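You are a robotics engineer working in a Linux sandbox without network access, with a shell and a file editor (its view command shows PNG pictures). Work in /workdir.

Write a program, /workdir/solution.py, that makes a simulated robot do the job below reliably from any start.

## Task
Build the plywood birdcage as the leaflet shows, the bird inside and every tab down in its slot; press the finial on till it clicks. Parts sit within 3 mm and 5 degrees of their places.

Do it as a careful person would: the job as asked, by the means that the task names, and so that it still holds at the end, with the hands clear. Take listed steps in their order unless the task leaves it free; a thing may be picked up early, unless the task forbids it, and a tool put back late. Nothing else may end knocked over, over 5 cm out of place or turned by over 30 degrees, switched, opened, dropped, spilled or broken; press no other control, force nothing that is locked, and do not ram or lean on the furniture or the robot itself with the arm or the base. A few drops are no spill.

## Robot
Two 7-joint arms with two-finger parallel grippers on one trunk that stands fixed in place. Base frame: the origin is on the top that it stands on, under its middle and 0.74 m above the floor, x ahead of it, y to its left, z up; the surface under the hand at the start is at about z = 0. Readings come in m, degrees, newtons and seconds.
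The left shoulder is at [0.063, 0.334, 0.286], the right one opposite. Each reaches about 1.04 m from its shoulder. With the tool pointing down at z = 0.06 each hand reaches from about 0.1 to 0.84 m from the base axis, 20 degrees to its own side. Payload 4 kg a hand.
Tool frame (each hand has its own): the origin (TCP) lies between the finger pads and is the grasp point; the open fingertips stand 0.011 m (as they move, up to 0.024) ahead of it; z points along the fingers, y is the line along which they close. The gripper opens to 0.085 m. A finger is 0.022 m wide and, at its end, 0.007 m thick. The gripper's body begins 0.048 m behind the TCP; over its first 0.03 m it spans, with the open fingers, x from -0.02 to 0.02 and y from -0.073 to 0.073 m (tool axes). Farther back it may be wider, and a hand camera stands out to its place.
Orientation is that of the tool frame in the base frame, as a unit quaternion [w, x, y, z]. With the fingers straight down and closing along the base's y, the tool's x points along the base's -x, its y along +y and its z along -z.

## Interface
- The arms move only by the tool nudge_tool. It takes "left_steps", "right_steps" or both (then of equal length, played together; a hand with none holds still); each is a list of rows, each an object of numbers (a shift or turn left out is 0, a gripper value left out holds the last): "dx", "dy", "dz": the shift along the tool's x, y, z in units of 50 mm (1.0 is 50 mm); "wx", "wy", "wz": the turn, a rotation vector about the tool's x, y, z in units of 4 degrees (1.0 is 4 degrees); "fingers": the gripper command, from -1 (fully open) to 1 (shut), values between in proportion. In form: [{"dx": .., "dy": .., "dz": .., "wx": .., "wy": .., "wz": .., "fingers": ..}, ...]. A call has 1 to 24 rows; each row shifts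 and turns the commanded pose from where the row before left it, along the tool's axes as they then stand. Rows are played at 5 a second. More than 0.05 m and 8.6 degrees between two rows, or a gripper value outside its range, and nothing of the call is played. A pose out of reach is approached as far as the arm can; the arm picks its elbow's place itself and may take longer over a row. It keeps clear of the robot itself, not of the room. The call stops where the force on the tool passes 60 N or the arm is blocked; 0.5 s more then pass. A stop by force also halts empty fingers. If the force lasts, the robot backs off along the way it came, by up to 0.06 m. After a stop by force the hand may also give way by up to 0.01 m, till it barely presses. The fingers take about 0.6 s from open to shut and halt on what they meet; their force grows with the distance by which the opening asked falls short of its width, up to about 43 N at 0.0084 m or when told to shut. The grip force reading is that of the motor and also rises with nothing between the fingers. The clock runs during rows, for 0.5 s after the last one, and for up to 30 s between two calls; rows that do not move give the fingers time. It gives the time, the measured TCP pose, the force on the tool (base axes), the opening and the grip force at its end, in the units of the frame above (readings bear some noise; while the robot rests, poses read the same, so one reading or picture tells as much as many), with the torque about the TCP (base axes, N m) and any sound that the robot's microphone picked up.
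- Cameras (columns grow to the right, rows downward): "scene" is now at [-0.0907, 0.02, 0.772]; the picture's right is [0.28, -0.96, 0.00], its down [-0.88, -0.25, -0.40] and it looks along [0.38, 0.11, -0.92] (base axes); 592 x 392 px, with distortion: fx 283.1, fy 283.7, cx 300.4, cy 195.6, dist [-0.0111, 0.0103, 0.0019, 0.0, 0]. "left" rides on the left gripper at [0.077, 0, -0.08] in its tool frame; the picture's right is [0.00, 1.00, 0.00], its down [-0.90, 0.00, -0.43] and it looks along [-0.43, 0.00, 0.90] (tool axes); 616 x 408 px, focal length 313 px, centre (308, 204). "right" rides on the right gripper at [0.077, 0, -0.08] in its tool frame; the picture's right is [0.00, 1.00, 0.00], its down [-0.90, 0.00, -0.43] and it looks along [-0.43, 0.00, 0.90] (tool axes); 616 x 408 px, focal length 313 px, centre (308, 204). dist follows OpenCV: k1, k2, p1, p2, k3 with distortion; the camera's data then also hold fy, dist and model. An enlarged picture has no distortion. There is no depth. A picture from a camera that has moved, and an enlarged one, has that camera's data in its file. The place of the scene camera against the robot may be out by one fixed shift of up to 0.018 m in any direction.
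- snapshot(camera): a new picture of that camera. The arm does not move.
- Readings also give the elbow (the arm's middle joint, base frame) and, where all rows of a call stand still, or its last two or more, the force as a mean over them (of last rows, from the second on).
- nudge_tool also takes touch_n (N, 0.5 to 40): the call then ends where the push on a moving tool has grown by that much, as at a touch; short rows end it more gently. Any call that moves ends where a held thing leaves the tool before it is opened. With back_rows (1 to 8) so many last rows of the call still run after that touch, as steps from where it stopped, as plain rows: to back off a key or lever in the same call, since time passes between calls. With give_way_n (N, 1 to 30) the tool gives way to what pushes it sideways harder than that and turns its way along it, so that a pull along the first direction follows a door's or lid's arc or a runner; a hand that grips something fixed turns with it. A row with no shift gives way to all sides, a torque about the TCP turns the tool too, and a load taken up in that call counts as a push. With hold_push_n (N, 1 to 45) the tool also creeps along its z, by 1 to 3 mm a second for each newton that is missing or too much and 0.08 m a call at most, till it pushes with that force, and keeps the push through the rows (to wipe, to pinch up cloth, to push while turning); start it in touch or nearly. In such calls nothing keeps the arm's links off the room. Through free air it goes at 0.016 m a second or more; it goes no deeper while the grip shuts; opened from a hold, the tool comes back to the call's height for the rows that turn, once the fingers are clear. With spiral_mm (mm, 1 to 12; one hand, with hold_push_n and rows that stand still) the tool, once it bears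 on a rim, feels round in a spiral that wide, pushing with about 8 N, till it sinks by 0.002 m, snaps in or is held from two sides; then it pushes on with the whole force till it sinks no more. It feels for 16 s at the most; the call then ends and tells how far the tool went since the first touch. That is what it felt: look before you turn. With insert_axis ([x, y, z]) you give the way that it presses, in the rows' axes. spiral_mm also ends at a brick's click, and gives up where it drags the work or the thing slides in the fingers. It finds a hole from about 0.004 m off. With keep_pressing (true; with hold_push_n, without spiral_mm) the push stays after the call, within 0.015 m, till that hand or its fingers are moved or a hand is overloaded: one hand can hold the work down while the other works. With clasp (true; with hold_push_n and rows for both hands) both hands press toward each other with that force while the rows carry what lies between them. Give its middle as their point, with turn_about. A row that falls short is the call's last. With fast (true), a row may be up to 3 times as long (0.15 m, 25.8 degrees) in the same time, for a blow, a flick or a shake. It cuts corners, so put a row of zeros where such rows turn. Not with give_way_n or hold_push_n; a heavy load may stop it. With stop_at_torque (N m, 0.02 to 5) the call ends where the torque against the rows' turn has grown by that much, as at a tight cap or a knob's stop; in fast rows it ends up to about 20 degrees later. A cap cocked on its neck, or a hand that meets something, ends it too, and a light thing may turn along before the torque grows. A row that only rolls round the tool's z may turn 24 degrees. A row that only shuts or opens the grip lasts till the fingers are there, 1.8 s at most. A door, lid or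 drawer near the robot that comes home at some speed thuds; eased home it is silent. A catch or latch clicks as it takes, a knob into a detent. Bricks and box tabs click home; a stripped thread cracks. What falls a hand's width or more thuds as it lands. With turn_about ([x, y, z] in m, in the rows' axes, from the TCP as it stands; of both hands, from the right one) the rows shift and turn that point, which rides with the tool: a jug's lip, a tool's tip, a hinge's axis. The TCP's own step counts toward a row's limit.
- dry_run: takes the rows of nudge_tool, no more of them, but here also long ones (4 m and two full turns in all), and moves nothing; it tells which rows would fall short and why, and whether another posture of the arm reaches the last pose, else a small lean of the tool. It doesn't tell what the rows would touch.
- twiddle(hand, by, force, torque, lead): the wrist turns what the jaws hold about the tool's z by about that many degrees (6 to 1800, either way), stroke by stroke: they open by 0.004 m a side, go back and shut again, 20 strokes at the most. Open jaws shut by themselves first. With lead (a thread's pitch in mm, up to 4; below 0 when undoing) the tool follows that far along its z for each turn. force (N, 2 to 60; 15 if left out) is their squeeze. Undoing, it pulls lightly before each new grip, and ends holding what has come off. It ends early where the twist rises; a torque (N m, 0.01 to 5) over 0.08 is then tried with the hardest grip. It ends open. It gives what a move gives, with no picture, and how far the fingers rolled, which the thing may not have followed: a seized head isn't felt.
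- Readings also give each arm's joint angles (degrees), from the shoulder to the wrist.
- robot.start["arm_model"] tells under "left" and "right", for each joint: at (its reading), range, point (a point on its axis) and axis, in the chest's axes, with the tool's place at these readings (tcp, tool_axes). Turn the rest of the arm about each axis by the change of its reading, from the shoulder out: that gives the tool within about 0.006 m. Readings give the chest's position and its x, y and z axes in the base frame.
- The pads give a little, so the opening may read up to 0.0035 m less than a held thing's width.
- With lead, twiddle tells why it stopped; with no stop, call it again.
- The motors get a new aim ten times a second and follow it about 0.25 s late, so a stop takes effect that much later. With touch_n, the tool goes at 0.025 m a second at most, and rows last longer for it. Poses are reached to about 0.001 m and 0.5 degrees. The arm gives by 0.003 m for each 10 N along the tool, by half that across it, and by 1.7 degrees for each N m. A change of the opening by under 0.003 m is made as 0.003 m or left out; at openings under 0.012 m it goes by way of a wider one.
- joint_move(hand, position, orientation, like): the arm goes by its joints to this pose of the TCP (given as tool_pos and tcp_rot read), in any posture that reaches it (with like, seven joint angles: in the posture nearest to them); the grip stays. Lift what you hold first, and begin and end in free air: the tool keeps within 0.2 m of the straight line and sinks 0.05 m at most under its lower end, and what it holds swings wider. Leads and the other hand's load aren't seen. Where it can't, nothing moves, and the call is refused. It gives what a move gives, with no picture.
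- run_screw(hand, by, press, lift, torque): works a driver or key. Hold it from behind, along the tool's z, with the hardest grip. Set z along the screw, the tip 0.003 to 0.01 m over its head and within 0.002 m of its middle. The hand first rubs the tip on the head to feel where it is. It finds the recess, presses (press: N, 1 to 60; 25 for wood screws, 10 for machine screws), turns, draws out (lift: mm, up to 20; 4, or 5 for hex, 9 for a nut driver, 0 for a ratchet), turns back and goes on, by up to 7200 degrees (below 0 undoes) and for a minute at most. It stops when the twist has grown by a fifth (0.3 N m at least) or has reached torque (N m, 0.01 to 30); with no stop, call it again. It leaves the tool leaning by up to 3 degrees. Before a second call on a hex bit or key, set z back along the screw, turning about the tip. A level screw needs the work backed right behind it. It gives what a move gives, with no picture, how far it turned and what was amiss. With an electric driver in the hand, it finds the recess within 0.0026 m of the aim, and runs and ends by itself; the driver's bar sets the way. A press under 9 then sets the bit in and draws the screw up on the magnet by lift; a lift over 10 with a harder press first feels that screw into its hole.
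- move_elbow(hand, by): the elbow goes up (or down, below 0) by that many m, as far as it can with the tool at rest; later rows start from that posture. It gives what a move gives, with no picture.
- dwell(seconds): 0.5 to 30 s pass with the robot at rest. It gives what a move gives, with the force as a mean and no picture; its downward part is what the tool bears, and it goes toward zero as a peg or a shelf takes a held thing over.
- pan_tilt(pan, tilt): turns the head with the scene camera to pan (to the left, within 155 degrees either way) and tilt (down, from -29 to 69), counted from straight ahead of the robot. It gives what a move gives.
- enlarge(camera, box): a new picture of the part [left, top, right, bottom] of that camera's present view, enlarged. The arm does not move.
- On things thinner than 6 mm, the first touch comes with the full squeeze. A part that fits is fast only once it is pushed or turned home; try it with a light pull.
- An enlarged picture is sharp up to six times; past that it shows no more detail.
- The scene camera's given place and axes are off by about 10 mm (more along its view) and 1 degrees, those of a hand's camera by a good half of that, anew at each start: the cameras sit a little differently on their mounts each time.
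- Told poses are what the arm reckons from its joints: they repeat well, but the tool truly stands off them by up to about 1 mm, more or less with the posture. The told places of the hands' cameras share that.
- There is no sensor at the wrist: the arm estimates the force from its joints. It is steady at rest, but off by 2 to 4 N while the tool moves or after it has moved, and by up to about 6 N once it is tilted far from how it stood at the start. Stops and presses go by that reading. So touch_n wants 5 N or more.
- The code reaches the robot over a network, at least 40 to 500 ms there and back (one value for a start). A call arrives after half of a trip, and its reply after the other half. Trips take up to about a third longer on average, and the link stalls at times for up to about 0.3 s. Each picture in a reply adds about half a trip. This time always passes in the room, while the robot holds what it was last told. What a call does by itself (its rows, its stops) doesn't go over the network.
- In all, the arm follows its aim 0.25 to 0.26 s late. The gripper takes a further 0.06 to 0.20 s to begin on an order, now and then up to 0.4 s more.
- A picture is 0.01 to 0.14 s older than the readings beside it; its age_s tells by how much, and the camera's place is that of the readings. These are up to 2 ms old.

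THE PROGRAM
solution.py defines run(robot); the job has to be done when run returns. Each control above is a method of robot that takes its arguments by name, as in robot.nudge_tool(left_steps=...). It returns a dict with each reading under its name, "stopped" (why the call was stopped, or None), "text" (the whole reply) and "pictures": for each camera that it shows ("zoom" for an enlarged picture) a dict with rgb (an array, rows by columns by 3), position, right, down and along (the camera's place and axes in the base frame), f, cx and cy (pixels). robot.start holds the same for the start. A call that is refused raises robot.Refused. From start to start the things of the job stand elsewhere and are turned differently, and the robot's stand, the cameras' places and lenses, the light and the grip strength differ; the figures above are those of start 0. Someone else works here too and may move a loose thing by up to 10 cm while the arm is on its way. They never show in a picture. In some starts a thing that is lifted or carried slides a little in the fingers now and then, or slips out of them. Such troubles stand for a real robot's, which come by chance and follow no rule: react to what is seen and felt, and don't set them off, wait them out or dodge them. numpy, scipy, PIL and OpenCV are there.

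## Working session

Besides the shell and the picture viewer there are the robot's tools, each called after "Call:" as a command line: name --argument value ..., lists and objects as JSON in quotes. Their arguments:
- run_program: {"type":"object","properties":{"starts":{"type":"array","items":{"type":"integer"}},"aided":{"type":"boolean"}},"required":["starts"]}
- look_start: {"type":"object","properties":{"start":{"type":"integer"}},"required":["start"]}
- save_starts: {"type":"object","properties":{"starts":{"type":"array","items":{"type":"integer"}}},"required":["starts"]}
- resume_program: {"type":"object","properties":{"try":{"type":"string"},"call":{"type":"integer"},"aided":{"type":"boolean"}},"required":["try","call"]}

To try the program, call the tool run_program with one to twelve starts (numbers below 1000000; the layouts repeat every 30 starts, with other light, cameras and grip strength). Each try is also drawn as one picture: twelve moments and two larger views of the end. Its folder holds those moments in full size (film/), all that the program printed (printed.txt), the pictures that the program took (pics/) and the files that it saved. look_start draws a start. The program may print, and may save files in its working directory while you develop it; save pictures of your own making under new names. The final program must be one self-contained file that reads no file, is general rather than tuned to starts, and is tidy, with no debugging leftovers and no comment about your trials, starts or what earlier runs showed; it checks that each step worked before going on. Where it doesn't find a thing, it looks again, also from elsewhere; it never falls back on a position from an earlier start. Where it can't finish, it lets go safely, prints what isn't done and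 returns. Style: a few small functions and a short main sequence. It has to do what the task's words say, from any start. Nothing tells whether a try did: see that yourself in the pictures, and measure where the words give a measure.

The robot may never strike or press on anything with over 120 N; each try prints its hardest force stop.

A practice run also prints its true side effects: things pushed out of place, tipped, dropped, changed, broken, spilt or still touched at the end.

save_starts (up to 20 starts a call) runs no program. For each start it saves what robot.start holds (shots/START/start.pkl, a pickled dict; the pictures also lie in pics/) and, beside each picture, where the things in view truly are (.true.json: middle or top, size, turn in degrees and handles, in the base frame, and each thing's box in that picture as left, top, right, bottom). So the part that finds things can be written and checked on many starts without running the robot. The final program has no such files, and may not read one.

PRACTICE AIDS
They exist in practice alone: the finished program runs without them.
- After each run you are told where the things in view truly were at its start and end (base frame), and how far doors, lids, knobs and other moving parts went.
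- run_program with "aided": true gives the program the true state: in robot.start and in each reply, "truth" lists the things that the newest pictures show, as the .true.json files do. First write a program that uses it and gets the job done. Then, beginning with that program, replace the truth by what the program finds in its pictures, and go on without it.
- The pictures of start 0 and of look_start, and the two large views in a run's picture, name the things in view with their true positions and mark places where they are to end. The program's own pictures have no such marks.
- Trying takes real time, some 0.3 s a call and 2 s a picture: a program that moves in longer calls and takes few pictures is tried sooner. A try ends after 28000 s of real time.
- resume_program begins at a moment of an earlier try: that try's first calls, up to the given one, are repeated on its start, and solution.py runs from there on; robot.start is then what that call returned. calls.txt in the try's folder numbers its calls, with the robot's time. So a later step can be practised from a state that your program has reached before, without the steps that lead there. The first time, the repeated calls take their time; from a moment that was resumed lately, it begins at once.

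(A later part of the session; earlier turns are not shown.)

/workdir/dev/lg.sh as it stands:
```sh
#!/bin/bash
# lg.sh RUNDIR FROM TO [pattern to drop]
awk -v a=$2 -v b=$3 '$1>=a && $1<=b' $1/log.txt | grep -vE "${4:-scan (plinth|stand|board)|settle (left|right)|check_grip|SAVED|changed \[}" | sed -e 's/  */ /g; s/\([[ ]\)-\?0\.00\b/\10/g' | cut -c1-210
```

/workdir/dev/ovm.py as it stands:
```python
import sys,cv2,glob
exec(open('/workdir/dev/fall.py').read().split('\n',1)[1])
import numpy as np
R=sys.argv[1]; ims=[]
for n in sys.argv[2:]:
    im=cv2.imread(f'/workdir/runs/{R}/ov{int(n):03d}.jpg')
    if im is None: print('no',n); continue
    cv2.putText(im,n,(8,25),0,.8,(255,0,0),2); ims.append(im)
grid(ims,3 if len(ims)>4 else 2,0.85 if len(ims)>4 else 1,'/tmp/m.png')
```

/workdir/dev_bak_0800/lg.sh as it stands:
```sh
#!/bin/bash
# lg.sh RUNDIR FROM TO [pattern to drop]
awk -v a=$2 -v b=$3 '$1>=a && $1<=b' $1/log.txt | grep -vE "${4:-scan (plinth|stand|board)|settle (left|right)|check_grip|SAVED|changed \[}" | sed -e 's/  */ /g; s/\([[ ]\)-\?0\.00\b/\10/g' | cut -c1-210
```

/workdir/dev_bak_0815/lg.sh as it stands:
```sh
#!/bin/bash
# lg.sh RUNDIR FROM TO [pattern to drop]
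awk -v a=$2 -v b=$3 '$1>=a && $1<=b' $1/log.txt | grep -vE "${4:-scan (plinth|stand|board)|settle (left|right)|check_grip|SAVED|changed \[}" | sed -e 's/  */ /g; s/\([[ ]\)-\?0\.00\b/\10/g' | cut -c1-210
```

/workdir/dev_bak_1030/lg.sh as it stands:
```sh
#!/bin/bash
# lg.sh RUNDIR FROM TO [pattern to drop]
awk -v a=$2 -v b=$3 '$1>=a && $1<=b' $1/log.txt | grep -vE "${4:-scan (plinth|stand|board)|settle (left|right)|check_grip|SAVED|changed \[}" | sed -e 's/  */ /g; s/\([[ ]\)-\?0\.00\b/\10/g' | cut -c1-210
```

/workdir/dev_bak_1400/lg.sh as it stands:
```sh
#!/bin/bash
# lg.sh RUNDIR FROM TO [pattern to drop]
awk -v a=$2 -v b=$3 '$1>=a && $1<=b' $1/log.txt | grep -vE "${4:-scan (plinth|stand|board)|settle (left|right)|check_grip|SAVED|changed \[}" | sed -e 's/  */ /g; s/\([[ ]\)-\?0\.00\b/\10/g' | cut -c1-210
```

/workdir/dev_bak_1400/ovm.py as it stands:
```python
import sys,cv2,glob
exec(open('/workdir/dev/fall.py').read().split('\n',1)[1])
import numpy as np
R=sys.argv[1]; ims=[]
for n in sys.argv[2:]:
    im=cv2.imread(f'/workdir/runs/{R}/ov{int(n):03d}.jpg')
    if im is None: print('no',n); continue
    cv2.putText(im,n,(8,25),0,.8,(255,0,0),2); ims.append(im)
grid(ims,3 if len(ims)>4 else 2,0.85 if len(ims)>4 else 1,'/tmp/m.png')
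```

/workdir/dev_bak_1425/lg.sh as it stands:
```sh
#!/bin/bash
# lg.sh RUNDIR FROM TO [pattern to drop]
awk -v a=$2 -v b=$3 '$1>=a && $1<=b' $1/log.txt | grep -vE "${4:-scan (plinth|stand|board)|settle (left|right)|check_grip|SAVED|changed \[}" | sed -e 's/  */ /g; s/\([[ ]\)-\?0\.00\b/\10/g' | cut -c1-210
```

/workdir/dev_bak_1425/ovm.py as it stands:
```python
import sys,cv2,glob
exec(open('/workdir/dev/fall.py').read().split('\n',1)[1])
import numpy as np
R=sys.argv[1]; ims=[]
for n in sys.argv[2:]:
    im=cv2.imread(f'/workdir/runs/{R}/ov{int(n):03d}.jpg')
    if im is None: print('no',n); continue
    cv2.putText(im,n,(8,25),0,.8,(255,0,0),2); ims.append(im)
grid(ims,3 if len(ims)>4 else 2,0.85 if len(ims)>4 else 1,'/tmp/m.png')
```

```bash
cd /workdir; bash dev/lg.sh runs/043_start8 58 125 | grep -vE "^[0-9]+ [0-9]+ (scan|fit) " | cut -c1-230 | head -60; awk '$1>=60 && $1<=125' runs/043_start8/trace.txt | cut -c1-200 | grep " r " | tail -32
```

```text
 59 122 best finial [0.32 0.31 0.29 0.29] moved 0.0 [240.02 -116.91 27.09 180.00 78.00 180.00]
 60 122 best finial [0.92 0.92 0.70 0.68] moved 1.3 [515.92 -236.41 11.10 -179.97 77.94 -170.38]
 60 122 ready_finial finial
 61 122 search_finial finial
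 63 132 best finial [0.94 0.94 0.66 0.64] moved 6.3 [513.97 -230.46 11.08 180.00 77.93 -170.43]
 63 132 plan job NONE calls 0
 63 132 plan raise NONE calls 0
 63 132 plan lay0 NONE calls 0
 63 132 plan lay1 NONE calls 0
 63 132 plan lay2 finial right k44 seat [320.68 -204.62 11.09 180.00 78.00 150.00] on None calls 0
 63 132 pick finial
 67 167 best finial [0.95 0.92] moved 0.9 [514.20 -229.63 11.08 180.00 77.90 -171.12]
 69 170 grasp finial
 73 176 = gap 0.0292 inhand [0.17 0 -1.66 0 -0.27 0] J [34, 46, 15, 93, 11, 50, -117] TRUE finial-est [0.37 -0.47 0.04] yaw 75.0 tilt 97 calls 4
 73 176 set_down finial finial
 74 180 carry at [332.40 -209.70 263.60 -179.48 -20.04 -125.97] calls 1
 78 194 let_go TRUE finial-est [0.54 -0.58 -0.20] yaw 21.0 tilt 102 calls 2
 78 194 search_finial finial
 81 201 best finial [0.91 0.91 0.69 0.64] moved 1.1 [321.74 -204.80 11.08 180.00 78.01 149.26]
 81 201 plan job NONE calls 0
 81 201 plan raise finial right k5 seat [130.00 150.00 4.00 0 0 0] on None calls 0
 81 201 pick finial
 85 219 best finial [0.94 0.88] moved 0.7 [322.29 -205.21 11.07 180.00 77.95 149.45]
 87 221 grasp finial
 91 227 = gap 0.0176 inhand [-1.86 0 -1.25 0 0.17 0] J [11, 44, 11, 110, -29, 62, -9] TRUE finial-est [-0.26 0.45 1.03] yaw 33.0 tilt 102 calls 4
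 91 227 set_down finial finial
 95 239 carry at [111.00 149.70 290.50 -179.76 -66.74 -0.16] calls 4
100 256 let_go TRUE finial-est [-1.00 0 -3.90] yaw 157.0 tilt 0 calls 3
100 256 search_finial finial
112 268 TROUBLE the right hand fell short
112 268 regroup
124 278 TROUBLE the right hand fell short
124 278 regroup
94 237.8 nudge r 3 [114.40 144.90 289.60 175.43 -65.88 2.41] [95, 48, -37, 82, 70, 114, -141] elb [0.0399, -0.0199, 0.57] F [0.1, 1.7, 1.4] gap 0.0176 
95 239.0 nudge r 1 [111.00 149.70 290.50 -179.76 -66.74 -0.16] [94, 49, -40, 84, 73, 115, -144] elb [0.0462, -0.016, 0.5659] F [2.7, 0.8, 2.2] gap 0.0176 
96 249.4 nudge r 13 [110.90 149.40 45.70 -179.76 -66.74 -0.16] [101, 72, -26, 84, 74, 98, -163] elb [-0.0091, 0.0619, 0.4211] F [0.7, 0.1, 1.4] gap 0.0176 
97 252.4 nudge r 12 [111.60 149.90 19.50 179.34 -67.16 0.57] [102, 74, -24, 83, 74, 96, -164] elb [-0.0209, 0.0671, 0.401] F [-0.7, -2.5, 7.1] gap 0.0176 
98 254.1 nudge r 1 [111.60 149.80 19.40 179.59 -67.16 0.41] [102, 74, -24, 83, 74, 96, -164] elb [-0.0209, 0.0671, 0.401] F [-0.3, -0.9, 3.0] gap 0.0324 
99 255.3 nudge r 3 [70.20 149.50 34.60 179.34 -67.16 0.57] [103, 76, -31, 79, 74, 104, -164] elb [-0.028, 0.0671, 0.393] F [0.4, 0.5, 1.9] gap 0.0324 
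100 256.2 nudge r 1 [71.00 149.50 37.20 179.34 -67.16 0.57] [102, 76, -33, 79, 76, 105, -164] elb [-0.021, 0.0691, 0.3911] F [0.9, 0.7, 2.6] gap 0.0324 
101 257.8 nudge r 20 [71.20 149.10 238.20 179.68 -66.90 0.49] [98, 56, -42, 82, 73, 117, -150] elb [0.02, 0.0148, 0.523] F [0.0, 0.6, 0.6] gap 0.0324 
102 258.8 move_ r 0 [70.90 149.20 237.50 179.68 -67.00 0.49] [98, 56, -42, 82, 73, 118, -150] elb [0.0191, 0.0159, 0.5218] F [-0.3, 1.2, 0.8] gap 0.0324 
103 259.6 nudge r 17 [70.90 149.20 237.40 179.68 -67.00 0.49] [98, 56, -42, 82, 73, 118, -150] elb [0.0191, 0.0159, 0.5218] F [-0.2, 1.2, 0.9] gap 0.0324 
104 260.5 move_ r 0 [70.90 149.20 237.50 179.68 -67.00 0.49] [98, 56, -42, 82, 73, 118, -150] elb [0.0191, 0.0159, 0.5218] F [-0.3, 1.3, 0.9] gap 0.0324 
105 261.4 nudge r 17 [70.90 149.20 237.50 179.68 -67.00 0.49] [98, 56, -42, 82, 73, 118, -150] elb [0.0191, 0.0159, 0.5218] F [-0.2, 1.3, 1.0] gap 0.0324 
106 262.3 move_ r 0 [70.90 149.20 237.50 179.68 -67.00 0.49] [98, 56, -42, 82, 73, 118, -150] elb [0.0191, 0.0159, 0.5218] F [-0.3, 1.3, 0.9] gap 0.0324 
107 263.2 nudge r 17 [70.90 149.20 237.50 179.68 -67.00 0.49] [98, 56, -42, 82, 73, 118, -150] elb [0.0191, 0.0159, 0.5218] F [-0.3, 1.2, 1.0] gap 0.0324 
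108 264.1 move_ r 0 [70.90 149.20 237.50 179.68 -67.00 0.49] [98, 56, -42, 82, 73, 118, -150] elb [0.0191, 0.0159, 0.5218] F [-0.2, 1.3, 1.0] gap 0.0324 
109 264.9 nudge r 16 [70.90 149.20 237.50 179.68 -67.00 0.49] [98, 56, -42, 82, 73, 118, -150] elb [0.0191, 0.0159, 0.5218] F [-0.3, 1.2, 0.9] gap 0.0324 
110 265.9 move_ r 0 [70.90 149.20 237.50 179.68 -67.00 0.49] [98, 56, -42, 82, 73, 118, -150] elb [0.0191, 0.0159, 0.5218] F [-0.3, 1.3, 0.8] gap 0.0324 
111 266.7 nudge r 16 [70.90 149.20 237.50 179.68 -67.00 0.49] [98, 56, -42, 82, 73, 118, -150] elb [0.0191, 0.0159, 0.5218] F [-0.2, 1.3, 0.9] gap 0.0324 
112 267.6 move_ r 0 [70.90 149.20 237.50 179.68 -67.00 0.49] [98, 56, -42, 82, 73, 118, -150] elb [0.0191, 0.0159, 0.5218] F [-0.2, 1.3, 0.8] gap 0.0324 
113 268.5 nudge r 18 [70.90 149.20 237.50 179.68 -67.00 0.49] [98, 56, -42, 82, 73, 118, -150] elb [0.0191, 0.0159, 0.5218] F [-0.2, 1.3, 0.8] gap 0.0324 
114 269.4 move_ r 0 [70.90 149.20 237.50 179.68 -67.00 0.49] [98, 56, -42, 82, 73, 118, -150] elb [0.0191, 0.0159, 0.5218] F [-0.2, 1.3, 0.8] gap 0.0324 
115 270.3 nudge r 17 [70.90 149.20 237.50 179.68 -67.00 0.49] [98, 56, -42, 82, 73, 118, -150] elb [0.0191, 0.0159, 0.5218] F [-0.3, 1.2, 0.8] gap 0.0324 
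116 271.2 move_ r 0 [70.90 149.20 237.50 179.68 -67.00 0.49] [98, 56, -42, 82, 73, 118, -150] elb [0.0191, 0.0159, 0.5218] F [-0.3, 1.4, 0.9] gap 0.0324 
117 272.0 nudge r 17 [70.90 149.20 237.50 179.68 -67.00 0.49] [98, 56, -42, 82, 73, 118, -150] elb [0.0191, 0.0159, 0.5218] F [-0.2, 1.4, 0.8] gap 0.0324 
118 273.0 move_ r 0 [70.90 149.20 237.50 179.68 -67.00 0.49] [98, 56, -42, 82, 73, 118, -150] elb [0.0191, 0.0159, 0.5218] F [-0.3, 1.4, 0.8] gap 0.0324 
119 273.8 nudge r 17 [70.90 149.20 237.50 179.68 -67.00 0.49] [98, 56, -42, 82, 73, 118, -150] elb [0.0191, 0.0159, 0.5218] F [-0.3, 1.4, 0.8] gap 0.0324 
120 274.7 move_ r 0 [70.90 149.20 237.50 179.68 -67.00 0.49] [98, 56, -42, 82, 73, 118, -150] elb [0.0191, 0.0159, 0.5218] F [-0.3, 1.3, 0.8] gap 0.0324 
121 275.6 nudge r 16 [70.90 149.20 237.50 179.68 -67.00 0.49] [98, 56, -42, 82, 73, 118, -150] elb [0.0191, 0.0159, 0.5218] F [-0.3, 1.3, 0.9] gap 0.0324 
122 276.5 move_ r 0 [70.90 149.20 237.50 179.68 -67.00 0.49] [98, 56, -42, 82, 73, 118, -150] elb [0.0191, 0.0159, 0.5218] F [-0.2, 1.2, 0.8] gap 0.0324 
123 277.3 nudge r 16 [70.90 149.20 237.50 179.68 -67.00 0.49] [98, 56, -42, 82, 73, 118, -150] elb [0.0191, 0.0159, 0.5218] F [-0.3, 1.3, 0.8] gap 0.0324 
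124 278.3 move_ r 0 [70.90 149.20 237.50 179.68 -67.00 0.49] [98, 56, -42, 82, 73, 118, -150] elb [0.0191, 0.0159, 0.5218] F [-0.2, 1.3, 0.8] gap 0.0324 
125 279.1 nudge r 18 [70.90 149.20 237.50 179.68 -67.00 0.49] [98, 56, -42, 82, 73, 118, -150] elb [0.0191, 0.0159, 0.5218] F [-0.2, 1.2, 0.8] gap 0.0324 
```

```bash
cd /workdir; for s in 5 15 19; do n=$(grep -m1 "fell short" runs/043_start$s/log.txt | awk '{print $1}'); echo "== $s $n"; bash dev/lg.sh runs/043_start$s $((n-22)) $n | grep -vE "^[0-9]+ [0-9]+ (scan|fit) " | tail -5; awk -v a=$((n-14)) -v b=$((n+3)) '$1>=a && $1<=b' runs/043_start$s/trace.txt | cut -c1-150; done; sed -n 101,103p runs/043_start8/calls.txt | cut -c1-400
```

```text
== 5 83
 73 174 grasp finial
 77 181 = gap 0.0171 inhand [-1.11 0 -1.40 0 -0.36 0] J [44, 44, -7, 110, -28, 52, -31] TRUE finial-est [-1.20 0.38 -0.84] yaw 50.0 tilt 102 calls 4
 77 181 set_down finial finial
 83 192 TROUBLE the right hand fell short
 83 192 regroup
69 160.8 nudge r 12 [187.50 0.50 269.10 -179.98 35.06 -3.36] [20, 29, -39, 94, -13, 81, -58] elb [0.2477, -0.2691, 0.6569] F [-0.6, 0.1, -0.3] gap 0.0
70 162.9 move_ r 0 [187.30 0.50 269.10 -179.98 35.06 -3.36] [43, 23, -5, 95, -25, 86, -44] elb [0.186, -0.2211, 0.672] F [-0.8, 0.1, -0.2] gap 0.0318 
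71 172.5 nudge r 5 [187.20 2.70 65.30 -179.90 34.95 -2.73] [42, 44, -6, 107, -27, 56, -30] elb [0.2781, -0.1391, 0.591] F [-2.0, 1.1, -1.3] gap 0.0318
73 174.1 nudge r 1 [185.20 2.60 60.40 -179.99 35.06 -2.64] [42, 44, -6, 107, -27, 56, -30] elb [0.2798, -0.1361, 0.5879] F [-1.9, 1.3, -1.4] gap 0.031
74 176.3 nudge r 5 [162.50 4.00 28.10 179.98 34.58 -2.77] [44, 48, -8, 110, -29, 48, -29] elb [0.2859, -0.119, 0.571] F [-0.2, 0.1, -0.6] gap 0.0318 
75 177.9 nudge r 4 [162.60 4.10 25.60 179.98 34.58 -2.77] [44, 48, -8, 110, -29, 48, -29] elb [0.288, -0.118, 0.5689] F [-0.2, -0.2, -0.3] gap 0.0318 
76 179.2 nudge r 1 [162.70 4.40 26.20 -179.89 34.59 -2.73] [44, 48, -8, 110, -29, 48, -29] elb [0.2881, -0.118, 0.5699] F [-0.7, 0.1, 1.1] gap 0.0171 
77 180.7 nudge r 4 [163.20 4.30 55.90 -179.88 34.44 -2.72] [44, 44, -7, 110, -28, 52, -31] elb [0.272, -0.1321, 0.5912] F [-0.3, -0.4, -0.5] gap 0.017
78 184.7 nudge r 16 [138.30 75.50 272.10 139.03 -3.44 2.26] [84, 46, -2, 57, 9, 117, -83] elb [0.0978, -0.0279, 0.576] F [-1.9, -0.5, -0.9] gap 0.0171
79 185.6 nudge r 17 [138.40 75.50 272.10 139.07 -3.44 2.26] [84, 46, -2, 57, 9, 117, -83] elb [0.0979, -0.028, 0.5769] F [-2.0, -0.5, -1.0] gap 0.0171
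80 186.4 nudge r 17 [138.40 75.50 272.10 139.07 -3.44 2.26] [84, 46, -2, 57, 9, 117, -83] elb [0.0979, -0.028, 0.5769] F [-1.8, -0.6, -1.2] gap 0.0171
81 188.5 nudge r 15 [123.30 114.60 280.80 143.77 -39.36 13.85] [104, 46, 3, 63, 32, 109, -101] elb [-0.0097, -0.035, 0.5779] F [-1.6, -0.4, 1.2] gap 0
82 190.5 nudge r 7 [117.60 132.50 285.10 152.67 -54.99 14.82] [102, 46, -15, 72, 51, 109, -120] elb [0.0009, -0.035, 0.5801] F [0.1, 0.6, 1.8] gap 0.0
83 192.3 nudge r 3 [114.60 141.80 287.90 164.59 -61.48 9.47] [98, 46, -28, 78, 63, 111, -132] elb [0.0241, -0.03, 0.579] F [-0.5, -0.3, 2.1] gap 0.017
84 193.2 nudge r 1 [114.60 141.70 287.60 164.56 -61.57 9.51] [98, 46, -28, 78, 63, 111, -132] elb [0.0242, -0.0299, 0.578] F [-0.4, -0.2, 2.1] gap 0.0
85 197.1 nudge r 16 [332.10 -209.10 310.90 150.85 -9.42 -24.26] [38, 16, -6, 96, 20, 94, -74] elb [0.151, -0.2659, 0.6919] F [-1.7, 0.7, -0.9] gap 0.0
86 201.1 nudge r 16 [315.90 -633.30 331.80 180.00 0.00 -50.16] [-26, 13, 31, 89, -7, 80, 7] elb [0.1431, -0.376, 0.696] F [-0.2, -0.1, -0.4] gap 0.017
== 15 79
 69 166 grasp finial
 73 173 = gap 0.018 inhand [-1.10 0 -0.80 0 0.14 0] J [33, 53, -12, 85, -26, 60, -50] TRUE finial-est [0.97 -0.93 0.55] yaw -44.0 tilt 102 calls 4
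 73 173 set_down finial finial
 79 182 TROUBLE the right hand fell short
 79 182 regroup
65 154.1 nudge r 20 [341.50 82.50 267.50 179.74 35.12 -24.92] [21, 42, -32, 69, -13, 85, -70] elb [0.3209, -0.235, 0.6021] F [-1.3, 0.8, -0.3] gap 0.0
66 155.9 move_ r 0 [341.40 82.70 268.00 179.99 35.05 -24.96] [31, 38, -11, 70, -25, 88, -62] elb [0.286, -0.199, 0.616] F [-1.1, 0.2, -1.8] gap 0.0324
67 164.7 nudge r 5 [342.60 83.10 65.10 179.96 35.16 -24.96] [31, 54, -11, 82, -25, 64, -49] elb [0.352, -0.16, 0.5361] F [-0.8, -0.8, 0.2] gap 0.0324 
69 166.3 nudge r 1 [339.40 84.10 60.80 -179.87 34.70 -24.77] [31, 54, -11, 83, -25, 63, -49] elb [0.3509, -0.1583, 0.5359] F [-0.5, 0.7, -0.2] gap 0.0
70 168.6 nudge r 6 [317.40 93.60 28.20 -179.94 34.84 -25.29] [33, 56, -12, 86, -26, 57, -48] elb [0.3551, -0.1452, 0.522] F [-0.5, 1.0, -0.3] gap 0.03
71 170.3 nudge r 4 [318.60 94.10 26.10 179.95 35.08 -25.46] [33, 56, -12, 85, -26, 57, -48] elb [0.3569, -0.1439, 0.519] F [-1.2, 0.3, 0.3] gap 0.0324
72 171.6 nudge r 1 [318.50 93.60 26.70 -179.88 35.11 -25.29] [33, 56, -12, 85, -26, 57, -48] elb [0.357, -0.1449, 0.52] F [-0.5, 2.4, 2.2] gap 0.018 
73 173.2 nudge r 4 [317.80 93.20 56.00 179.99 35.08 -25.33] [33, 53, -12, 85, -26, 60, -50] elb [0.345, -0.1522, 0.5389] F [-0.7, 0.8, 0.2] gap 0.018 
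74 176.3 nudge r 17 [249.90 112.30 268.40 149.82 8.24 -20.74] [62, 51, -4, 43, -2, 117, -85] elb [0.216, -0.0442, 0.552] F [0.4, 0.4, -1.1] gap 0.018 
75 177.3 nudge r 23 [247.40 113.60 269.50 149.72 7.15 -20.22] [64, 51, -2, 42, -3, 118, -84] elb [0.207, -0.0391, 0.5519] F [0.9, -0.8, -0.6] gap 0.01
76 178.3 nudge r 20 [239.40 115.80 271.40 149.61 2.23 -17.77] [70, 50, 5, 43, -3, 118, -83] elb [0.1771, -0.028, 0.5551] F [0.2, 1.1, -2.2] gap 0.018 
77 179.8 nudge r 18 [204.70 124.60 273.30 147.66 -17.86 -8.21] [85, 50, 10, 46, 11, 116, -88] elb [0.0919, -0.0078, 0.5552] F [1.8, 1.1, -0.6] gap 0.0
78 180.8 nudge r 13 [204.60 124.80 273.40 147.80 -17.73 -8.26] [85, 50, 10, 46, 11, 116, -88] elb [0.0919, -0.0078, 0.5552] F [1.9, 1.1, -0.5] gap 0.0
79 181.7 nudge r 11 [204.70 124.70 273.40 147.80 -17.73 -8.26] [85, 50, 10, 46, 11, 116, -88] elb [0.0919, -0.0078, 0.5552] F [2.0, 1.2, -0.5] gap 0.0
80 182.6 nudge r 1 [204.60 124.80 273.40 147.80 -17.73 -8.26] [85, 50, 10, 46, 11, 116, -88] elb [0.0919, -0.0078, 0.5552] F [1.9, 1.1, -0.5] gap 0.01
81 186.9 nudge r 14 [347.90 -245.20 304.60 163.32 5.22 -31.77] [39, 12, 21, 97, 3, 88, -49] elb [0.1329, -0.278, 0.697] F [-1.0, 1.3, -1.7] gap 0.018 
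82 190.2 nudge r 13 [315.70 -634.00 331.70 179.76 0.52 -50.16] [-12, 15, 51, 89, -12, 82, 13] elb [0.1728, -0.3609, 0.6899] F [-0.3, 0.5, -0.2] gap 0.
== 19 114
100 253 grasp finial
104 260 = gap 0.0171 inhand [1.76 0 -0.82 0 0.04 0] J [72, 56, -10, 106, 120, 50, -155] TRUE finial-est [0.41 -0.15 0.34] yaw -159.0 tilt 102 calls 4
104 260 set_down finial finial
114 277 TROUBLE the left hand fell short
114 277 regroup
100 253.4 nudge l 1 [328.20 -224.90 48.60 -179.61 -54.66 -32.34] [76, 55, -10, 110, 119, 53, -158] elb [0.1511, -0.003, 0.5269] F [-1.5, -1.0, -1.8] g
101 255.8 nudge l 6 [355.20 -242.20 25.10 179.78 -54.93 -31.81] [73, 59, -10, 105, 122, 52, -158] elb [0.1711, -0.014, 0.502] F [-1.9, -0.5, 0.2] gap 
102 257.5 nudge l 4 [355.00 -242.90 22.40 179.95 -54.90 -31.90] [73, 60, -10, 105, 122, 52, -158] elb [0.172, -0.0149, 0.499] F [0.3, 0.4, 1.6] gap 0.
103 258.9 nudge l 1 [355.00 -242.90 22.90 179.95 -54.90 -31.90] [73, 60, -10, 105, 122, 52, -158] elb [0.172, -0.0149, 0.499] F [-0.4, -1.2, 1.3] gap 
104 260.4 nudge l 4 [354.70 -242.00 52.40 179.71 -54.78 -31.74] [72, 56, -10, 106, 120, 50, -155] elb [0.1699, 0.0009, 0.5241] F [-0.4, -1.2, -1.1] ga
105 266.8 nudge l 19 [373.10 -147.70 269.40 -153.49 -18.47 9.95] [77, 62, 47, 25, -12, 117, -63] elb [0.153, -0.0311, 0.4799] F [-2.5, 1.4, -1.5] gap 
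106 268.9 move_ l 0 [373.50 -147.60 269.90 -153.36 -18.72 9.89] [71, 60, 14, 24, 14, 117, -72] elb [0.185, -0.0121, 0.4961] F [-1.3, 0.7, -1.7] gap 0.
107 270.1 nudge l 20 [373.30 -144.70 268.50 -153.45 -17.63 10.86] [73, 60, 29, 24, 1, 118, -68] elb [0.174, -0.0199, 0.4899] F [-2.7, 0.8, -1.7] gap 0
108 271.2 move_ l 0 [373.30 -144.70 268.50 -153.45 -17.63 10.86] [73, 60, 29, 24, 1, 118, -68] elb [0.174, -0.0199, 0.4899] F [-2.7, 0.6, -1.7] gap 0.
109 272.1 nudge l 20 [373.90 -142.20 267.80 -153.35 -17.05 11.34] [73, 60, 29, 24, 1, 118, -68] elb [0.1761, -0.0189, 0.491] F [-0.8, 3.2, -1.8] gap 0
110 273.1 move_ l 0 [373.90 -142.20 267.60 -153.35 -17.05 11.34] [73, 60, 29, 24, 1, 118, -68] elb [0.1761, -0.0189, 0.491] F [-0.9, 3.4, -1.8] gap 0.
111 274.1 nudge l 19 [374.10 -138.60 267.20 -153.92 -15.65 12.78] [72, 60, 28, 25, 0, 118, -69] elb [0.181, -0.0151, 0.4949] F [-1.7, 1.4, -0.6] gap 0
112 275.1 move_ l 0 [374.00 -138.80 267.10 -153.92 -15.65 12.78] [72, 60, 28, 25, 0, 118, -69] elb [0.1802, -0.0149, 0.4951] F [-1.7, 1.5, -0.6] gap 0
113 276.1 nudge l 19 [375.30 -136.00 270.10 -155.45 -14.10 15.18] [68, 58, 17, 25, 6, 118, -73] elb [0.1979, -0.0021, 0.5048] F [-2.7, 1.7, -0.6] gap 
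114 277.3 nudge l 18 [377.00 -127.70 270.20 -157.05 -10.05 20.05] [65, 57, 13, 26, 4, 118, -76] elb [0.2161, 0.0121, 0.5129] F [-1.8, -0.1, -2.7] gap 
115 278.2 nudge l 1 [377.00 -127.80 270.10 -156.94 -10.06 20.03] [65, 57, 13, 26, 4, 118, -76] elb [0.2161, 0.0121, 0.5129] F [-1.9, 0.0, -2.8] gap 0.
116 284.2 nudge l 22 [314.20 632.30 329.60 -179.81 0.42 50.16] [-12, 15, 50, 90, -11, 81, 12] elb [0.1681, 0.361, 0.691] F [-0.8, 1.2, -2.7] gap 0.017
117 285.9 nudge l 1 [314.70 634.40 332.70 179.79 0.10 50.16] [-13, 15, 50, 89, -11, 81, 13] elb [0.1669, 0.3621, 0.6919] F [-1.0, 0.9, -2.4] gap 0.017
101 257.8 s nudge_tool
102 258.8 s move_elbow
103 259.6 s nudge_tool
```

```bash
cd /workdir; bash dev/lg.sh runs/043_start5 58 190 | grep -vE "^[0-9]+ [0-9]+ (scan|fit) |best (board|stand|plinth)|NONE" | cut -c1-200 | head -70
```

```text
 59 130 best finial [0.83 0.74 0.64 0.53] moved 1.2 [147.16 5.48 11.08 -180.00 78.02 -179.77]
 59 130 ready_finial finial
 60 130 search_finial finial
 64 142 best finial [0.91 0.81 0.63 0.61] moved 5.9 [141.38 4.26 11.07 180.00 78.04 176.87]
 64 142 plan raise finial right k5 seat [130.00 150.00 4.00 0 0 0] on None calls 0
 64 142 pick finial
 72 172 best finial [0.95 0.90] moved 1.8 [143.05 5.01 11.03 -180.00 78.05 177.30]
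 73 174 grasp finial
 77 181 = gap 0.0171 inhand [-1.11 0 -1.40 0 -0.36 0] J [44, 44, -7, 110, -28, 52, -31] TRUE finial-est [-1.20 0.38 -0.84] yaw 50.0 tilt 102 calls 4
 77 181 set_down finial finial
 83 192 TROUBLE the right hand fell short
 83 192 regroup
 88 203 set_down finial finial
 91 216 carry at [111.10 149.90 289.90 -179.92 -67.57 -0.33] calls 3
 92 223 ! nudge_tool heard: thud | stopped in row 10 (right hand): the held thing left the tool; the commanded pose is now the measured one [[-0.7, 0.0, 1.7]] []
 92 223 TROUBLE a part slipped out of the right hand
 92 223 regroup
107 246 search_finial finial
109 255 best finial [] moved 0.0 [130.00 150.00 4.00 0 0 0]
109 255 spot_finial finial
112 260 best finial [0.40 0.39 0.38 0.35] moved 0.0 [252.31 -113.92 27.09 180.00 78.00 180.00]
113 260 best finial [0.81 0.81 0.60 0.57] moved 12.7 [79.68 101.33 11.07 -180.00 78.07 -113.60]
116 272 best finial [] moved 0.0 [79.68 101.33 11.07 -180.00 78.07 -113.60]
116 272 TROUBLE the finial is not where it was
116 272 regroup
119 279 search_finial finial
122 290 best finial [] moved 0.0 [79.68 101.33 11.07 -180.00 78.07 -113.60]
122 290 spot_finial finial
126 297 best finial [0.40 0.39 0.38 0.36] moved 0.0 [252.00 -112.89 27.09 180.00 78.00 180.00]
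127 297 best finial [0.81 0.81 0.59 0.57] moved 12.9 [79.79 101.23 11.07 -180.00 78.06 -113.07]
130 308 best finial [] moved 0.0 [79.79 101.23 11.07 -180.00 78.06 -113.07]
130 308 TROUBLE the finial is not where it was
130 308 regroup
133 315 search_finial finial
136 326 best finial [] moved 0.0 [79.79 101.23 11.07 -180.00 78.06 -113.07]
136 326 spot_finial finial
140 333 best finial [0.40 0.39 0.38 0.33] moved 0.0 [252.67 -113.47 27.09 180.00 78.00 180.00]
141 333 best finial [0.81 0.80 0.61 0.60] moved 12.7 [79.72 101.26 11.07 180.00 78.07 -113.18]
144 344 best finial [] moved 0.0 [79.72 101.26 11.07 180.00 78.07 -113.18]
144 344 TROUBLE the finial is not where it was
144 344 regroup
147 350 search_finial finial
150 361 best finial [] moved 0.0 [79.72 101.26 11.07 180.00 78.07 -113.18]
150 361 spot_finial finial
154 368 best finial [0.39 0.39 0.38 0.35] moved 0.0 [252.20 -113.01 27.09 180.00 78.00 180.00]
155 368 best finial [0.80 0.80 0.60 0.58] moved 12.8 [79.71 101.31 11.08 180.00 78.06 -113.10]
158 378 best finial [] moved 0.0 [79.71 101.31 11.08 180.00 78.06 -113.10]
158 378 TROUBLE the finial is not where it was
161 385 plan job bird left k3 seat [304.11 66.97 18.00 0 0 -47.77] on plinth calls 0
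161 385 pick bird
169 400 best bird [0.94] moved 0.2 [248.79 -114.52 14.91 0 0.03 -77.12]
170 402 grasp bird
173 407 = gap 0.0059 inhand [0.89 0 0.27 0 0.17 0] J [56, 46, -21, 81, 17, 68, -4] TRUE bird-est [-0.14 0.99 -0.30] yaw -77.0 tilt 0 calls 3
173 407 insert bird
174 410 carry at [305.10 66.50 261.30 -180.00 11.92 -47.67] calls 1
176 416 ! nudge_tool stopped in row 7 (left hand): the held thing left the tool; the commanded pose is now the measured one [[-0.1, 1.2, 1.0]] []
176 416 TROUBLE a part slipped out of the left hand
176 416 regroup
187 441 sits_right FalseTRUE bird-est [-10.24 -35.35 -21.04] yaw -38.0 tilt 95 calls 2
187 441 plan job bird left k3 seat [303.29 66.50 17.75 -0.01 0 -47.73] on plinth calls 0
187 441 pick bird
```

```bash
cd /workdir; F='^[0-9]+ [0-9]+ (scan|fit) |best (board|stand|plinth)|NONE|settle|carry|measure_|lower'; bash dev/lg.sh runs/043_start5 187 300 | grep -vE "$F" | cut -c1-170 | head -42; echo ======; bash dev/lg.sh runs/043_start12 55 135 | grep -vE "$F" | cut -c1-170 | head -42
```

```text
187 441 sits_right FalseTRUE bird-est [-10.24 -35.35 -21.04] yaw -38.0 tilt 95 calls 2
187 441 plan job bird left k3 seat [303.29 66.50 17.75 -0.01 0 -47.73] on plinth calls 0
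187 441 pick bird
192 448 best bird [0.13] moved 0.0 [303.77 66.42 18.73 0.36 -0.28 -47.20]
192 448 best bird [0.13 0.09 0.08 0.08] moved 0.0 [303.77 66.42 18.73 0.36 -0.28 -47.20]
192 448 TROUBLE the bird is not in its place
192 448 regroup
197 461 search bird
198 461 changes [[0.28, 0.02]] TRUE bird-est [-10.79 -35.25 -21.22] yaw -38.0 tilt 95
201 472 best bird [0.85 0.83 0.82 0.82] moved 55.9 [308.45 49.60 27.57 91.57 1.68 -37.50]
203 498 best bird [0.79] moved 2.5 [308.84 48.71 29.87 93.00 1.89 -37.52]
203 498 plan raise bird left k0 seat [303.83 66.40 17.93 0 0 132.22] on plinth calls 0
203 498 pick bird
207 514 best bird [0.69] moved 2.7 [307.73 50.28 28.04 89.82 2.04 -37.96]
208 515 grasp bird
212 522 = gap 0.0119 inhand [4.55 0 -3.73 0 0.15 0] J [92, 51, 23, 99, 20, 62, -137] TRUE bird-est [0.27 0.98 -4.01] yaw -40.0 tilt 93 calls 4
212 522 insert bird
270 601 ! nudge_tool stopped in row 1 (left hand): the held thing left the tool; the commanded pose is now the measured one [[-2.9, 1.5, 3.9]] []
270 601 TROUBLE a part slipped out of the left hand
270 601 regroup
278 620 plan job bird right k0 seat [303.78 66.82 17.12 0.02 0 -47.75] on plinth calls 0
278 620 pick bird
284 634 best bird [0.11] moved 0.0 [304.54 66.79 18.38 0 0 132.27]
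284 634 best bird [0.12 0.11 0.07 0.06] moved 0.0 [304.54 66.79 18.38 0 0 132.27]
284 634 TROUBLE the bird is not in its place
284 634 regroup
289 647 search bird
290 647 changes [[0.36, 0.11]] TRUE bird-est [46.68 36.07 -22.88] yaw 131.0 tilt 123
292 656 best bird [0.81 0.78 0.78 0.78] moved 57.1 [335.26 86.51 35.29 121.96 -4.81 130.44]
294 683 best bird [0.77] moved 0.7 [335.01 87.04 35.75 120.91 -3.91 130.15]
294 683 plan lay0 bird left k0 seat [267.34 -261.75 6.00 90.00 0 120.00] on None calls 0
294 683 pick bird
299 705 best bird [0.66] moved 1.1 [335.70 87.50 36.40 122.58 -5.32 130.60]
300 706 grasp bird
======
 58 143 spot_finial finial
 60 143 best finial [0.55 0.54 0.52 0.51] moved 14.5 [394.42 -159.76 25.09 180.00 77.98 -116.63]
 60 143 ready_finial finial
 61 143 search_finial finial
 63 153 best finial [0.39 0.38 0.38 0.35] moved 0.0 [394.42 -159.76 25.09 180.00 77.98 -116.63]
 63 153 spot_finial finial
 66 160 best finial [] moved 0.0 [311.95 256.04 27.09 180.00 78.00 180.00]
 67 160 best finial [0.55 0.54 0.50 0.49] moved 13.5 [399.94 -140.94 25.09 -180.00 77.98 103.96]
 69 168 best finial [0.39 0.38 0.38 0.37] moved 0.0 [399.94 -140.94 25.09 -180.00 77.98 103.96]
 69 168 TROUBLE the finial is not where it was
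 69 168 regroup
 71 176 search_finial finial
 73 184 best finial [0.40 0.39 0.39 0.39] moved 0.0 [399.94 -140.94 25.09 -180.00 77.98 103.96]
 73 184 spot_finial finial
 76 191 best finial [] moved 0.0 [305.76 255.16 27.09 180.00 78.00 180.00]
 77 191 best finial [0.55 0.51 0.50 0.49] moved 0.0 [388.58 -146.73 27.09 180.00 78.00 180.00]
 78 191 best finial [0.83 0.83 0.66 0.63] moved 16.3 [373.74 -289.01 11.09 -180.00 78.01 -98.44]
 80 200 best finial [0.91 0.80 0.62 0.62] moved 2.8 [371.57 -290.84 11.08 -180.00 77.99 -99.05]
 80 200 plan lay0 finial left k2 seat [419.32 -295.38 11.09 180.00 78.00 -30.00] on None calls 0
 80 200 pick finial
 87 230 best finial [0.96 0.93] moved 0.9 [370.97 -290.14 11.11 -180.00 77.80 -99.30]
 91 235 grasp finial
 95 243 = gap 0.0175 inhand [0.12 0 -1.82 0 0.02 0] J [48, 56, -17, 71, 0, 39, 43] TRUE finial-est [-0.64 0.33 -0.07] yaw 23.0 tilt 102 calls 4
 95 243 set_down finial finial
101 260 let_go TRUE finial-est [0.46 -0.42 -0.20] yaw 98.0 tilt 102 calls 3
101 260 search_finial finial
107 280 best finial [0.92 0.91 0.66 0.66] moved 1.5 [420.79 -295.66 11.08 180.00 77.97 -29.59]
107 280 plan raise finial left k2 seat [410.00 -50.00 4.00 0 0 -120.00] on None calls 0
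107 280 pick finial
114 308 best finial [0.95 0.94] moved 1.0 [419.84 -295.27 11.07 180.00 78.03 -30.65]
115 310 grasp finial
120 318 = gap 0.0172 inhand [0.80 0 -1.84 0 -0.02 0] J [71, 58, -9, 95, 115, 45, -146] TRUE finial-est [0.34 -0.54 -0.42] yaw 98.0 tilt 102 calls 5
120 318 set_down finial finial
132 351 let_go TRUE finial-est [0 0 -3.90] yaw 76.0 tilt 0 calls 3
132 351 search_finial finial
```

```bash
cd /workdir; bash dev/lg.sh runs/043_start5 212 271 | grep -vE "best (board|stand)" | cut -c1-200 | head -60
```

```text
212 522 = gap 0.0119 inhand [4.55 0 -3.73 0 0.15 0] J [92, 51, 23, 99, 20, 62, -137] TRUE bird-est [0.27 0.98 -4.01] yaw -40.0 tilt 93 calls 4
212 522 insert bird
214 530 carry at [293.50 55.40 275.30 -179.74 45.24 -137.33] calls 2
216 538 best plinth [0.88] moved 0.7 [303.47 65.83 -0.36 0.02 -0.01 -47.83]
216 538 scan bird 0.74 [0 -1.62 0 0 0 0]
216 538 fit bird 0.81 [0.29 -2.22 -0.38 -1.19 -1.42 0.33] -> [306.31 69.76 50.86 -1.35 -1.24 132.44]
216 538 fit bird 0.77 [0.01 -0.06 0.04 -0.08 -0.01 0.24] -> [306.35 69.80 50.90 -1.44 -1.24 132.68]
216 538 measure_raised inhand [2.77 -0.53 -0.79 -1.41 -1.12 0.61] J [73, 46, -10, 110, 49, 66, 18] TRUE bird-est [0.96 1.88 -0.36] yaw 136.0 tilt 3 {'afresh': False} calls 2
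219 542 settle (0, 0)[-0.51 -0.20 0.63 0.22 -0.27 0.20] calls 2
220 543 lower 7 [-0.47 0.38 9.42 0.25 -0.21 0.06] [-0.7, -0.8, 2.1] TRUE bird-est [0.59 1.62 -0.56] yaw 136.0 tilt 5 calls 1
221 545 lower 12 [-0.22 0.14 8.40 0.32 -0.31 0.22] [-0.5, 0.5, 2.2] TRUE bird-est [1.52 2.28 0.47] yaw 136.0 tilt 12 calls 1
224 547 best plinth [0.91] moved 0.6 [303.40 66.43 -0.24 0.03 0 -47.70]
224 547 scan bird 0.69 [0 0 0 0 0 0]
224 547 fit bird 0.83 [-0.52 -0.91 0.44 2.94 1.92 -0.02] -> [303.86 66.49 52.04 2.75 2.04 132.33]
224 547 fit bird 0.84 [0 0.50 0.09 1.88 -0.05 0.31] -> [303.49 66.16 52.16 4.64 1.98 132.64]
224 547 measure_raised inhand [-0.66 -0.31 -0.57 -0.28 3.70 -0.94] J [74, 45, -11, 112, 49, 64, 16] TRUE bird-est [-0.19 0.64 0.40] yaw 136.0 tilt 11 {'afresh': False} calls 2
228 552 settle (0, 0)[-0.27 -0.12 -0.03 0.08 -0.12 0.22] calls 3
229 553 lower 7 [-0.01 -0.16 9.10 -0.02 -0.08 0.21] [-1.0, 0.5, 3.9] TRUE bird-est [-0.29 0.37 -0.36] yaw 137.0 tilt 7 calls 1
230 555 lower 12 [-0.02 -0.66 8.31 -0.03 0.03 0.44] [-1.0, 0.7, 4.7] TRUE bird-est [1.36 1.01 0.44] yaw 138.0 tilt 13 calls 1
233 557 best plinth [0.90] moved 0.3 [303.24 66.63 -0.33 0.01 0 -47.83]
233 557 scan bird 0.77 [-0.02 -1.19 -0.02 2.86 -0.04 0.02]
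233 557 fit bird 0.87 [0.03 1.09 0.44 2.70 -0.17 0.48] -> [303.40 66.72 52.86 5.44 -0.34 132.61]
233 557 fit bird 0.91 [0.05 1.05 0.06 1.80 -0.12 0.79] -> [302.60 66.05 53.02 7.23 -0.54 133.38]
233 557 measure_raised inhand [-4.64 -0.80 -0.74 -1.41 11.06 -1.56] J [76, 48, -10, 109, 49, 69, 17] TRUE bird-est [-0.88 -0.25 -0.30] yaw 138.0 tilt 13 {'afresh': True} calls 2
235 560 settle (0, 0)[-0.01 -0.10 -0.45 0.02 -0.60 -0.14] calls 1
236 562 lower 7 [0.19 0.13 9.13 -0.16 -0.36 -0.10] [-1.8, 0.5, 2.6] TRUE bird-est [-0.83 0.35 0.71] yaw 137.0 tilt 7 calls 1
237 563 lower 12 [0.18 -0.40 8.84 -0.45 -0.24 -0.07] [-1.7, 0.5, 3.0] TRUE bird-est [-0.10 1.05 0] yaw 138.0 tilt 11 calls 1
240 566 best plinth [0.85] moved 0.3 [303.37 66.66 -0.59 0.02 0 -47.58]
240 566 scan bird 0.75 [-0.04 -1.21 0.18 2.86 -0.10 0.02]
240 566 fit bird 0.70 [-0.02 0.45 0.30 1.30 -0.16 0.55] -> [303.88 67.35 51.97 4.08 -0.13 133.16]
240 566 fit bird 0.85 [0.07 1.20 0.07 1.66 -0.07 0.90] -> [302.97 66.59 52.13 5.73 -0.28 134.05]
240 566 measure_raised inhand [-8.11 -1.38 -0.32 -2.70 16.87 -2.28] J [80, 54, -8, 106, 50, 74, 14] TRUE bird-est [-1.68 -1.45 0.51] yaw 139.0 tilt 12 {'afresh': False} calls 2
242 568 settle (1.2, 0)[1.45 -0.37 0.14 0.32 0.04 0.09] calls 1
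243 570 lower 7 [1.64 -0.30 9.74 0.30 -0.01 0] [-0.9, 1.1, 4.1] TRUE bird-est [-1.36 -1.30 0.35] yaw 137.0 tilt 6 calls 1
244 571 lower 12 [1.55 -0.36 9.13 0.10 0.18 -0.06] [-1.7, 0.1, 3.6] TRUE bird-est [-1.34 -0.27 -0.04] yaw 138.0 tilt 9 calls 1
247 574 best plinth [0.85] moved 0.2 [303.47 66.79 -0.41 0 0.02 -47.56]
247 574 scan bird 0.79 [-0.10 -1.54 0.47 0 0 0]
247 574 fit bird 0.79 [0.09 1.43 0.03 1.95 -0.49 0.36] -> [303.57 66.94 51.62 1.82 -0.83 132.90]
247 574 fit bird 0.82 [0.14 1.51 -0.17 1.51 -0.12 0.83] -> [302.36 66.01 51.50 3.32 -0.99 133.72]
247 574 measure_raised inhand [-9.62 -1.93 -0.89 -3.97 20.35 -2.58] J [84, 58, -7, 104, 50, 78, 12] TRUE bird-est [-1.53 -0.88 0.07] yaw 138.0 tilt 9 {'afresh': False} calls 2
250 577 settle (-1.2, 0)[-1.33 0.31 0.70 0.02 0.26 0.02] calls 2
251 579 lower 7 [-1.83 0.61 9.35 0.38 0.21 -0.01] [-1.6, 0.3, 2.6] TRUE bird-est [-1.11 -0.35 0.56] yaw 137.0 tilt 6 calls 1
252 580 lower 12 [-1.83 0.61 9.35 0.38 0.21 -0.01] [-2.1, 0.9, 2.1] TRUE bird-est [-1.11 -0.35 0.56] yaw 138.0 tilt 6 calls 1
255 582 best plinth [0.83] moved 0.3 [303.33 66.67 -0.57 0.01 -0.01 -47.72]
255 582 scan bird 0.81 [0 0 0 0 0 0]
255 582 fit bird 0.85 [0.04 -0.02 0.14 0.74 -0.12 1.43] -> [303.18 66.78 51.51 0.78 -0.25 133.80]
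255 582 fit bird 0.83 [0.05 0.41 0.02 0.49 0.05 1.30] -> [302.85 66.53 51.53 1.26 -0.22 135.10]
255 582 measure_raised inhand [-10.27 -2.85 -0.91 -6.24 21.56 -4.13] J [86, 60, -6, 104, 51, 79, 10] TRUE bird-est [-1.13 -1.05 -0.02] yaw 138.0 tilt 5 {'afresh': True} calls 2
257 585 settle (0, 1)[-0.21 1.62 0.50 0.32 -0.05 -0.02] calls 1
258 587 lower 7 [-0.13 0.76 9.47 1.58 -0.28 0.04] [-0.9, 0.3, 1.6] TRUE bird-est [-1.23 -0.58 0.61] yaw 135.0 tilt 6 calls 1
259 588 lower 12 [-0.82 0.70 9.23 1.68 -0.29 -0.10] [-1.1, 1.0, 2.3] TRUE bird-est [-1.77 -0.15 0.86] yaw 135.0 tilt 6 calls 1
262 591 best plinth [0.83] moved 0.2 [303.48 66.69 -0.63 0.01 0.01 -47.70]
262 591 scan bird 0.81 [-0.41 -3.13 1.24 -1.42 0.19 0]
262 591 fit bird 0.84 [0.28 2.59 -0.66 1.17 0.23 0.86] -> [304.14 67.04 51.96 -0.45 0.41 133.27]
262 591 fit bird 0.87 [0.09 0.57 0.03 0.96 -0.15 1.10] -> [303.66 66.72 51.99 0.52 0.26 134.37]
262 591 measure_raised inhand [-11.16 -3.44 -0.86 -7.69 22.24 -5.51] J [87, 61, -6, 106, 53, 79, 8] TRUE bird-est [-1.55 -1.14 -0.49] yaw 136.0 tilt 4 {'afresh': False} calls 2
264 594 settle (0, -1)[-0.29 -1.02 2.46 0.38 -0.11 -0.10] calls 1
265 595 lower 7 [-0.27 -0.65 13.40 1.23 -0.24 -0.13] [-1.6, 0.1, 0.7] TRUE bird-est [-1.40 -0.36 -0.25] yaw 134.0 tilt 5 calls 1
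266 596 lower 12 [-0.40 -1.34 11.55 1.91 0.21 0.08] [-1.1, 1.4, 0.1] TRUE bird-est [-1.08 -0.08 -0.41] yaw 134.0 tilt 6 calls 1
269 599 best plinth [0.81] moved 0.4 [303.79 66.82 -0.88 0.02 0 -47.75]
```

```bash
cd /workdir; python3 dev/ovm.py 043_start5 203 207 $(bash dev/lg.sh runs/043_start5 212 271 | grep "fit bird" | awk '{print $1}' | uniq | head -4)
```

```text
(no output)
```

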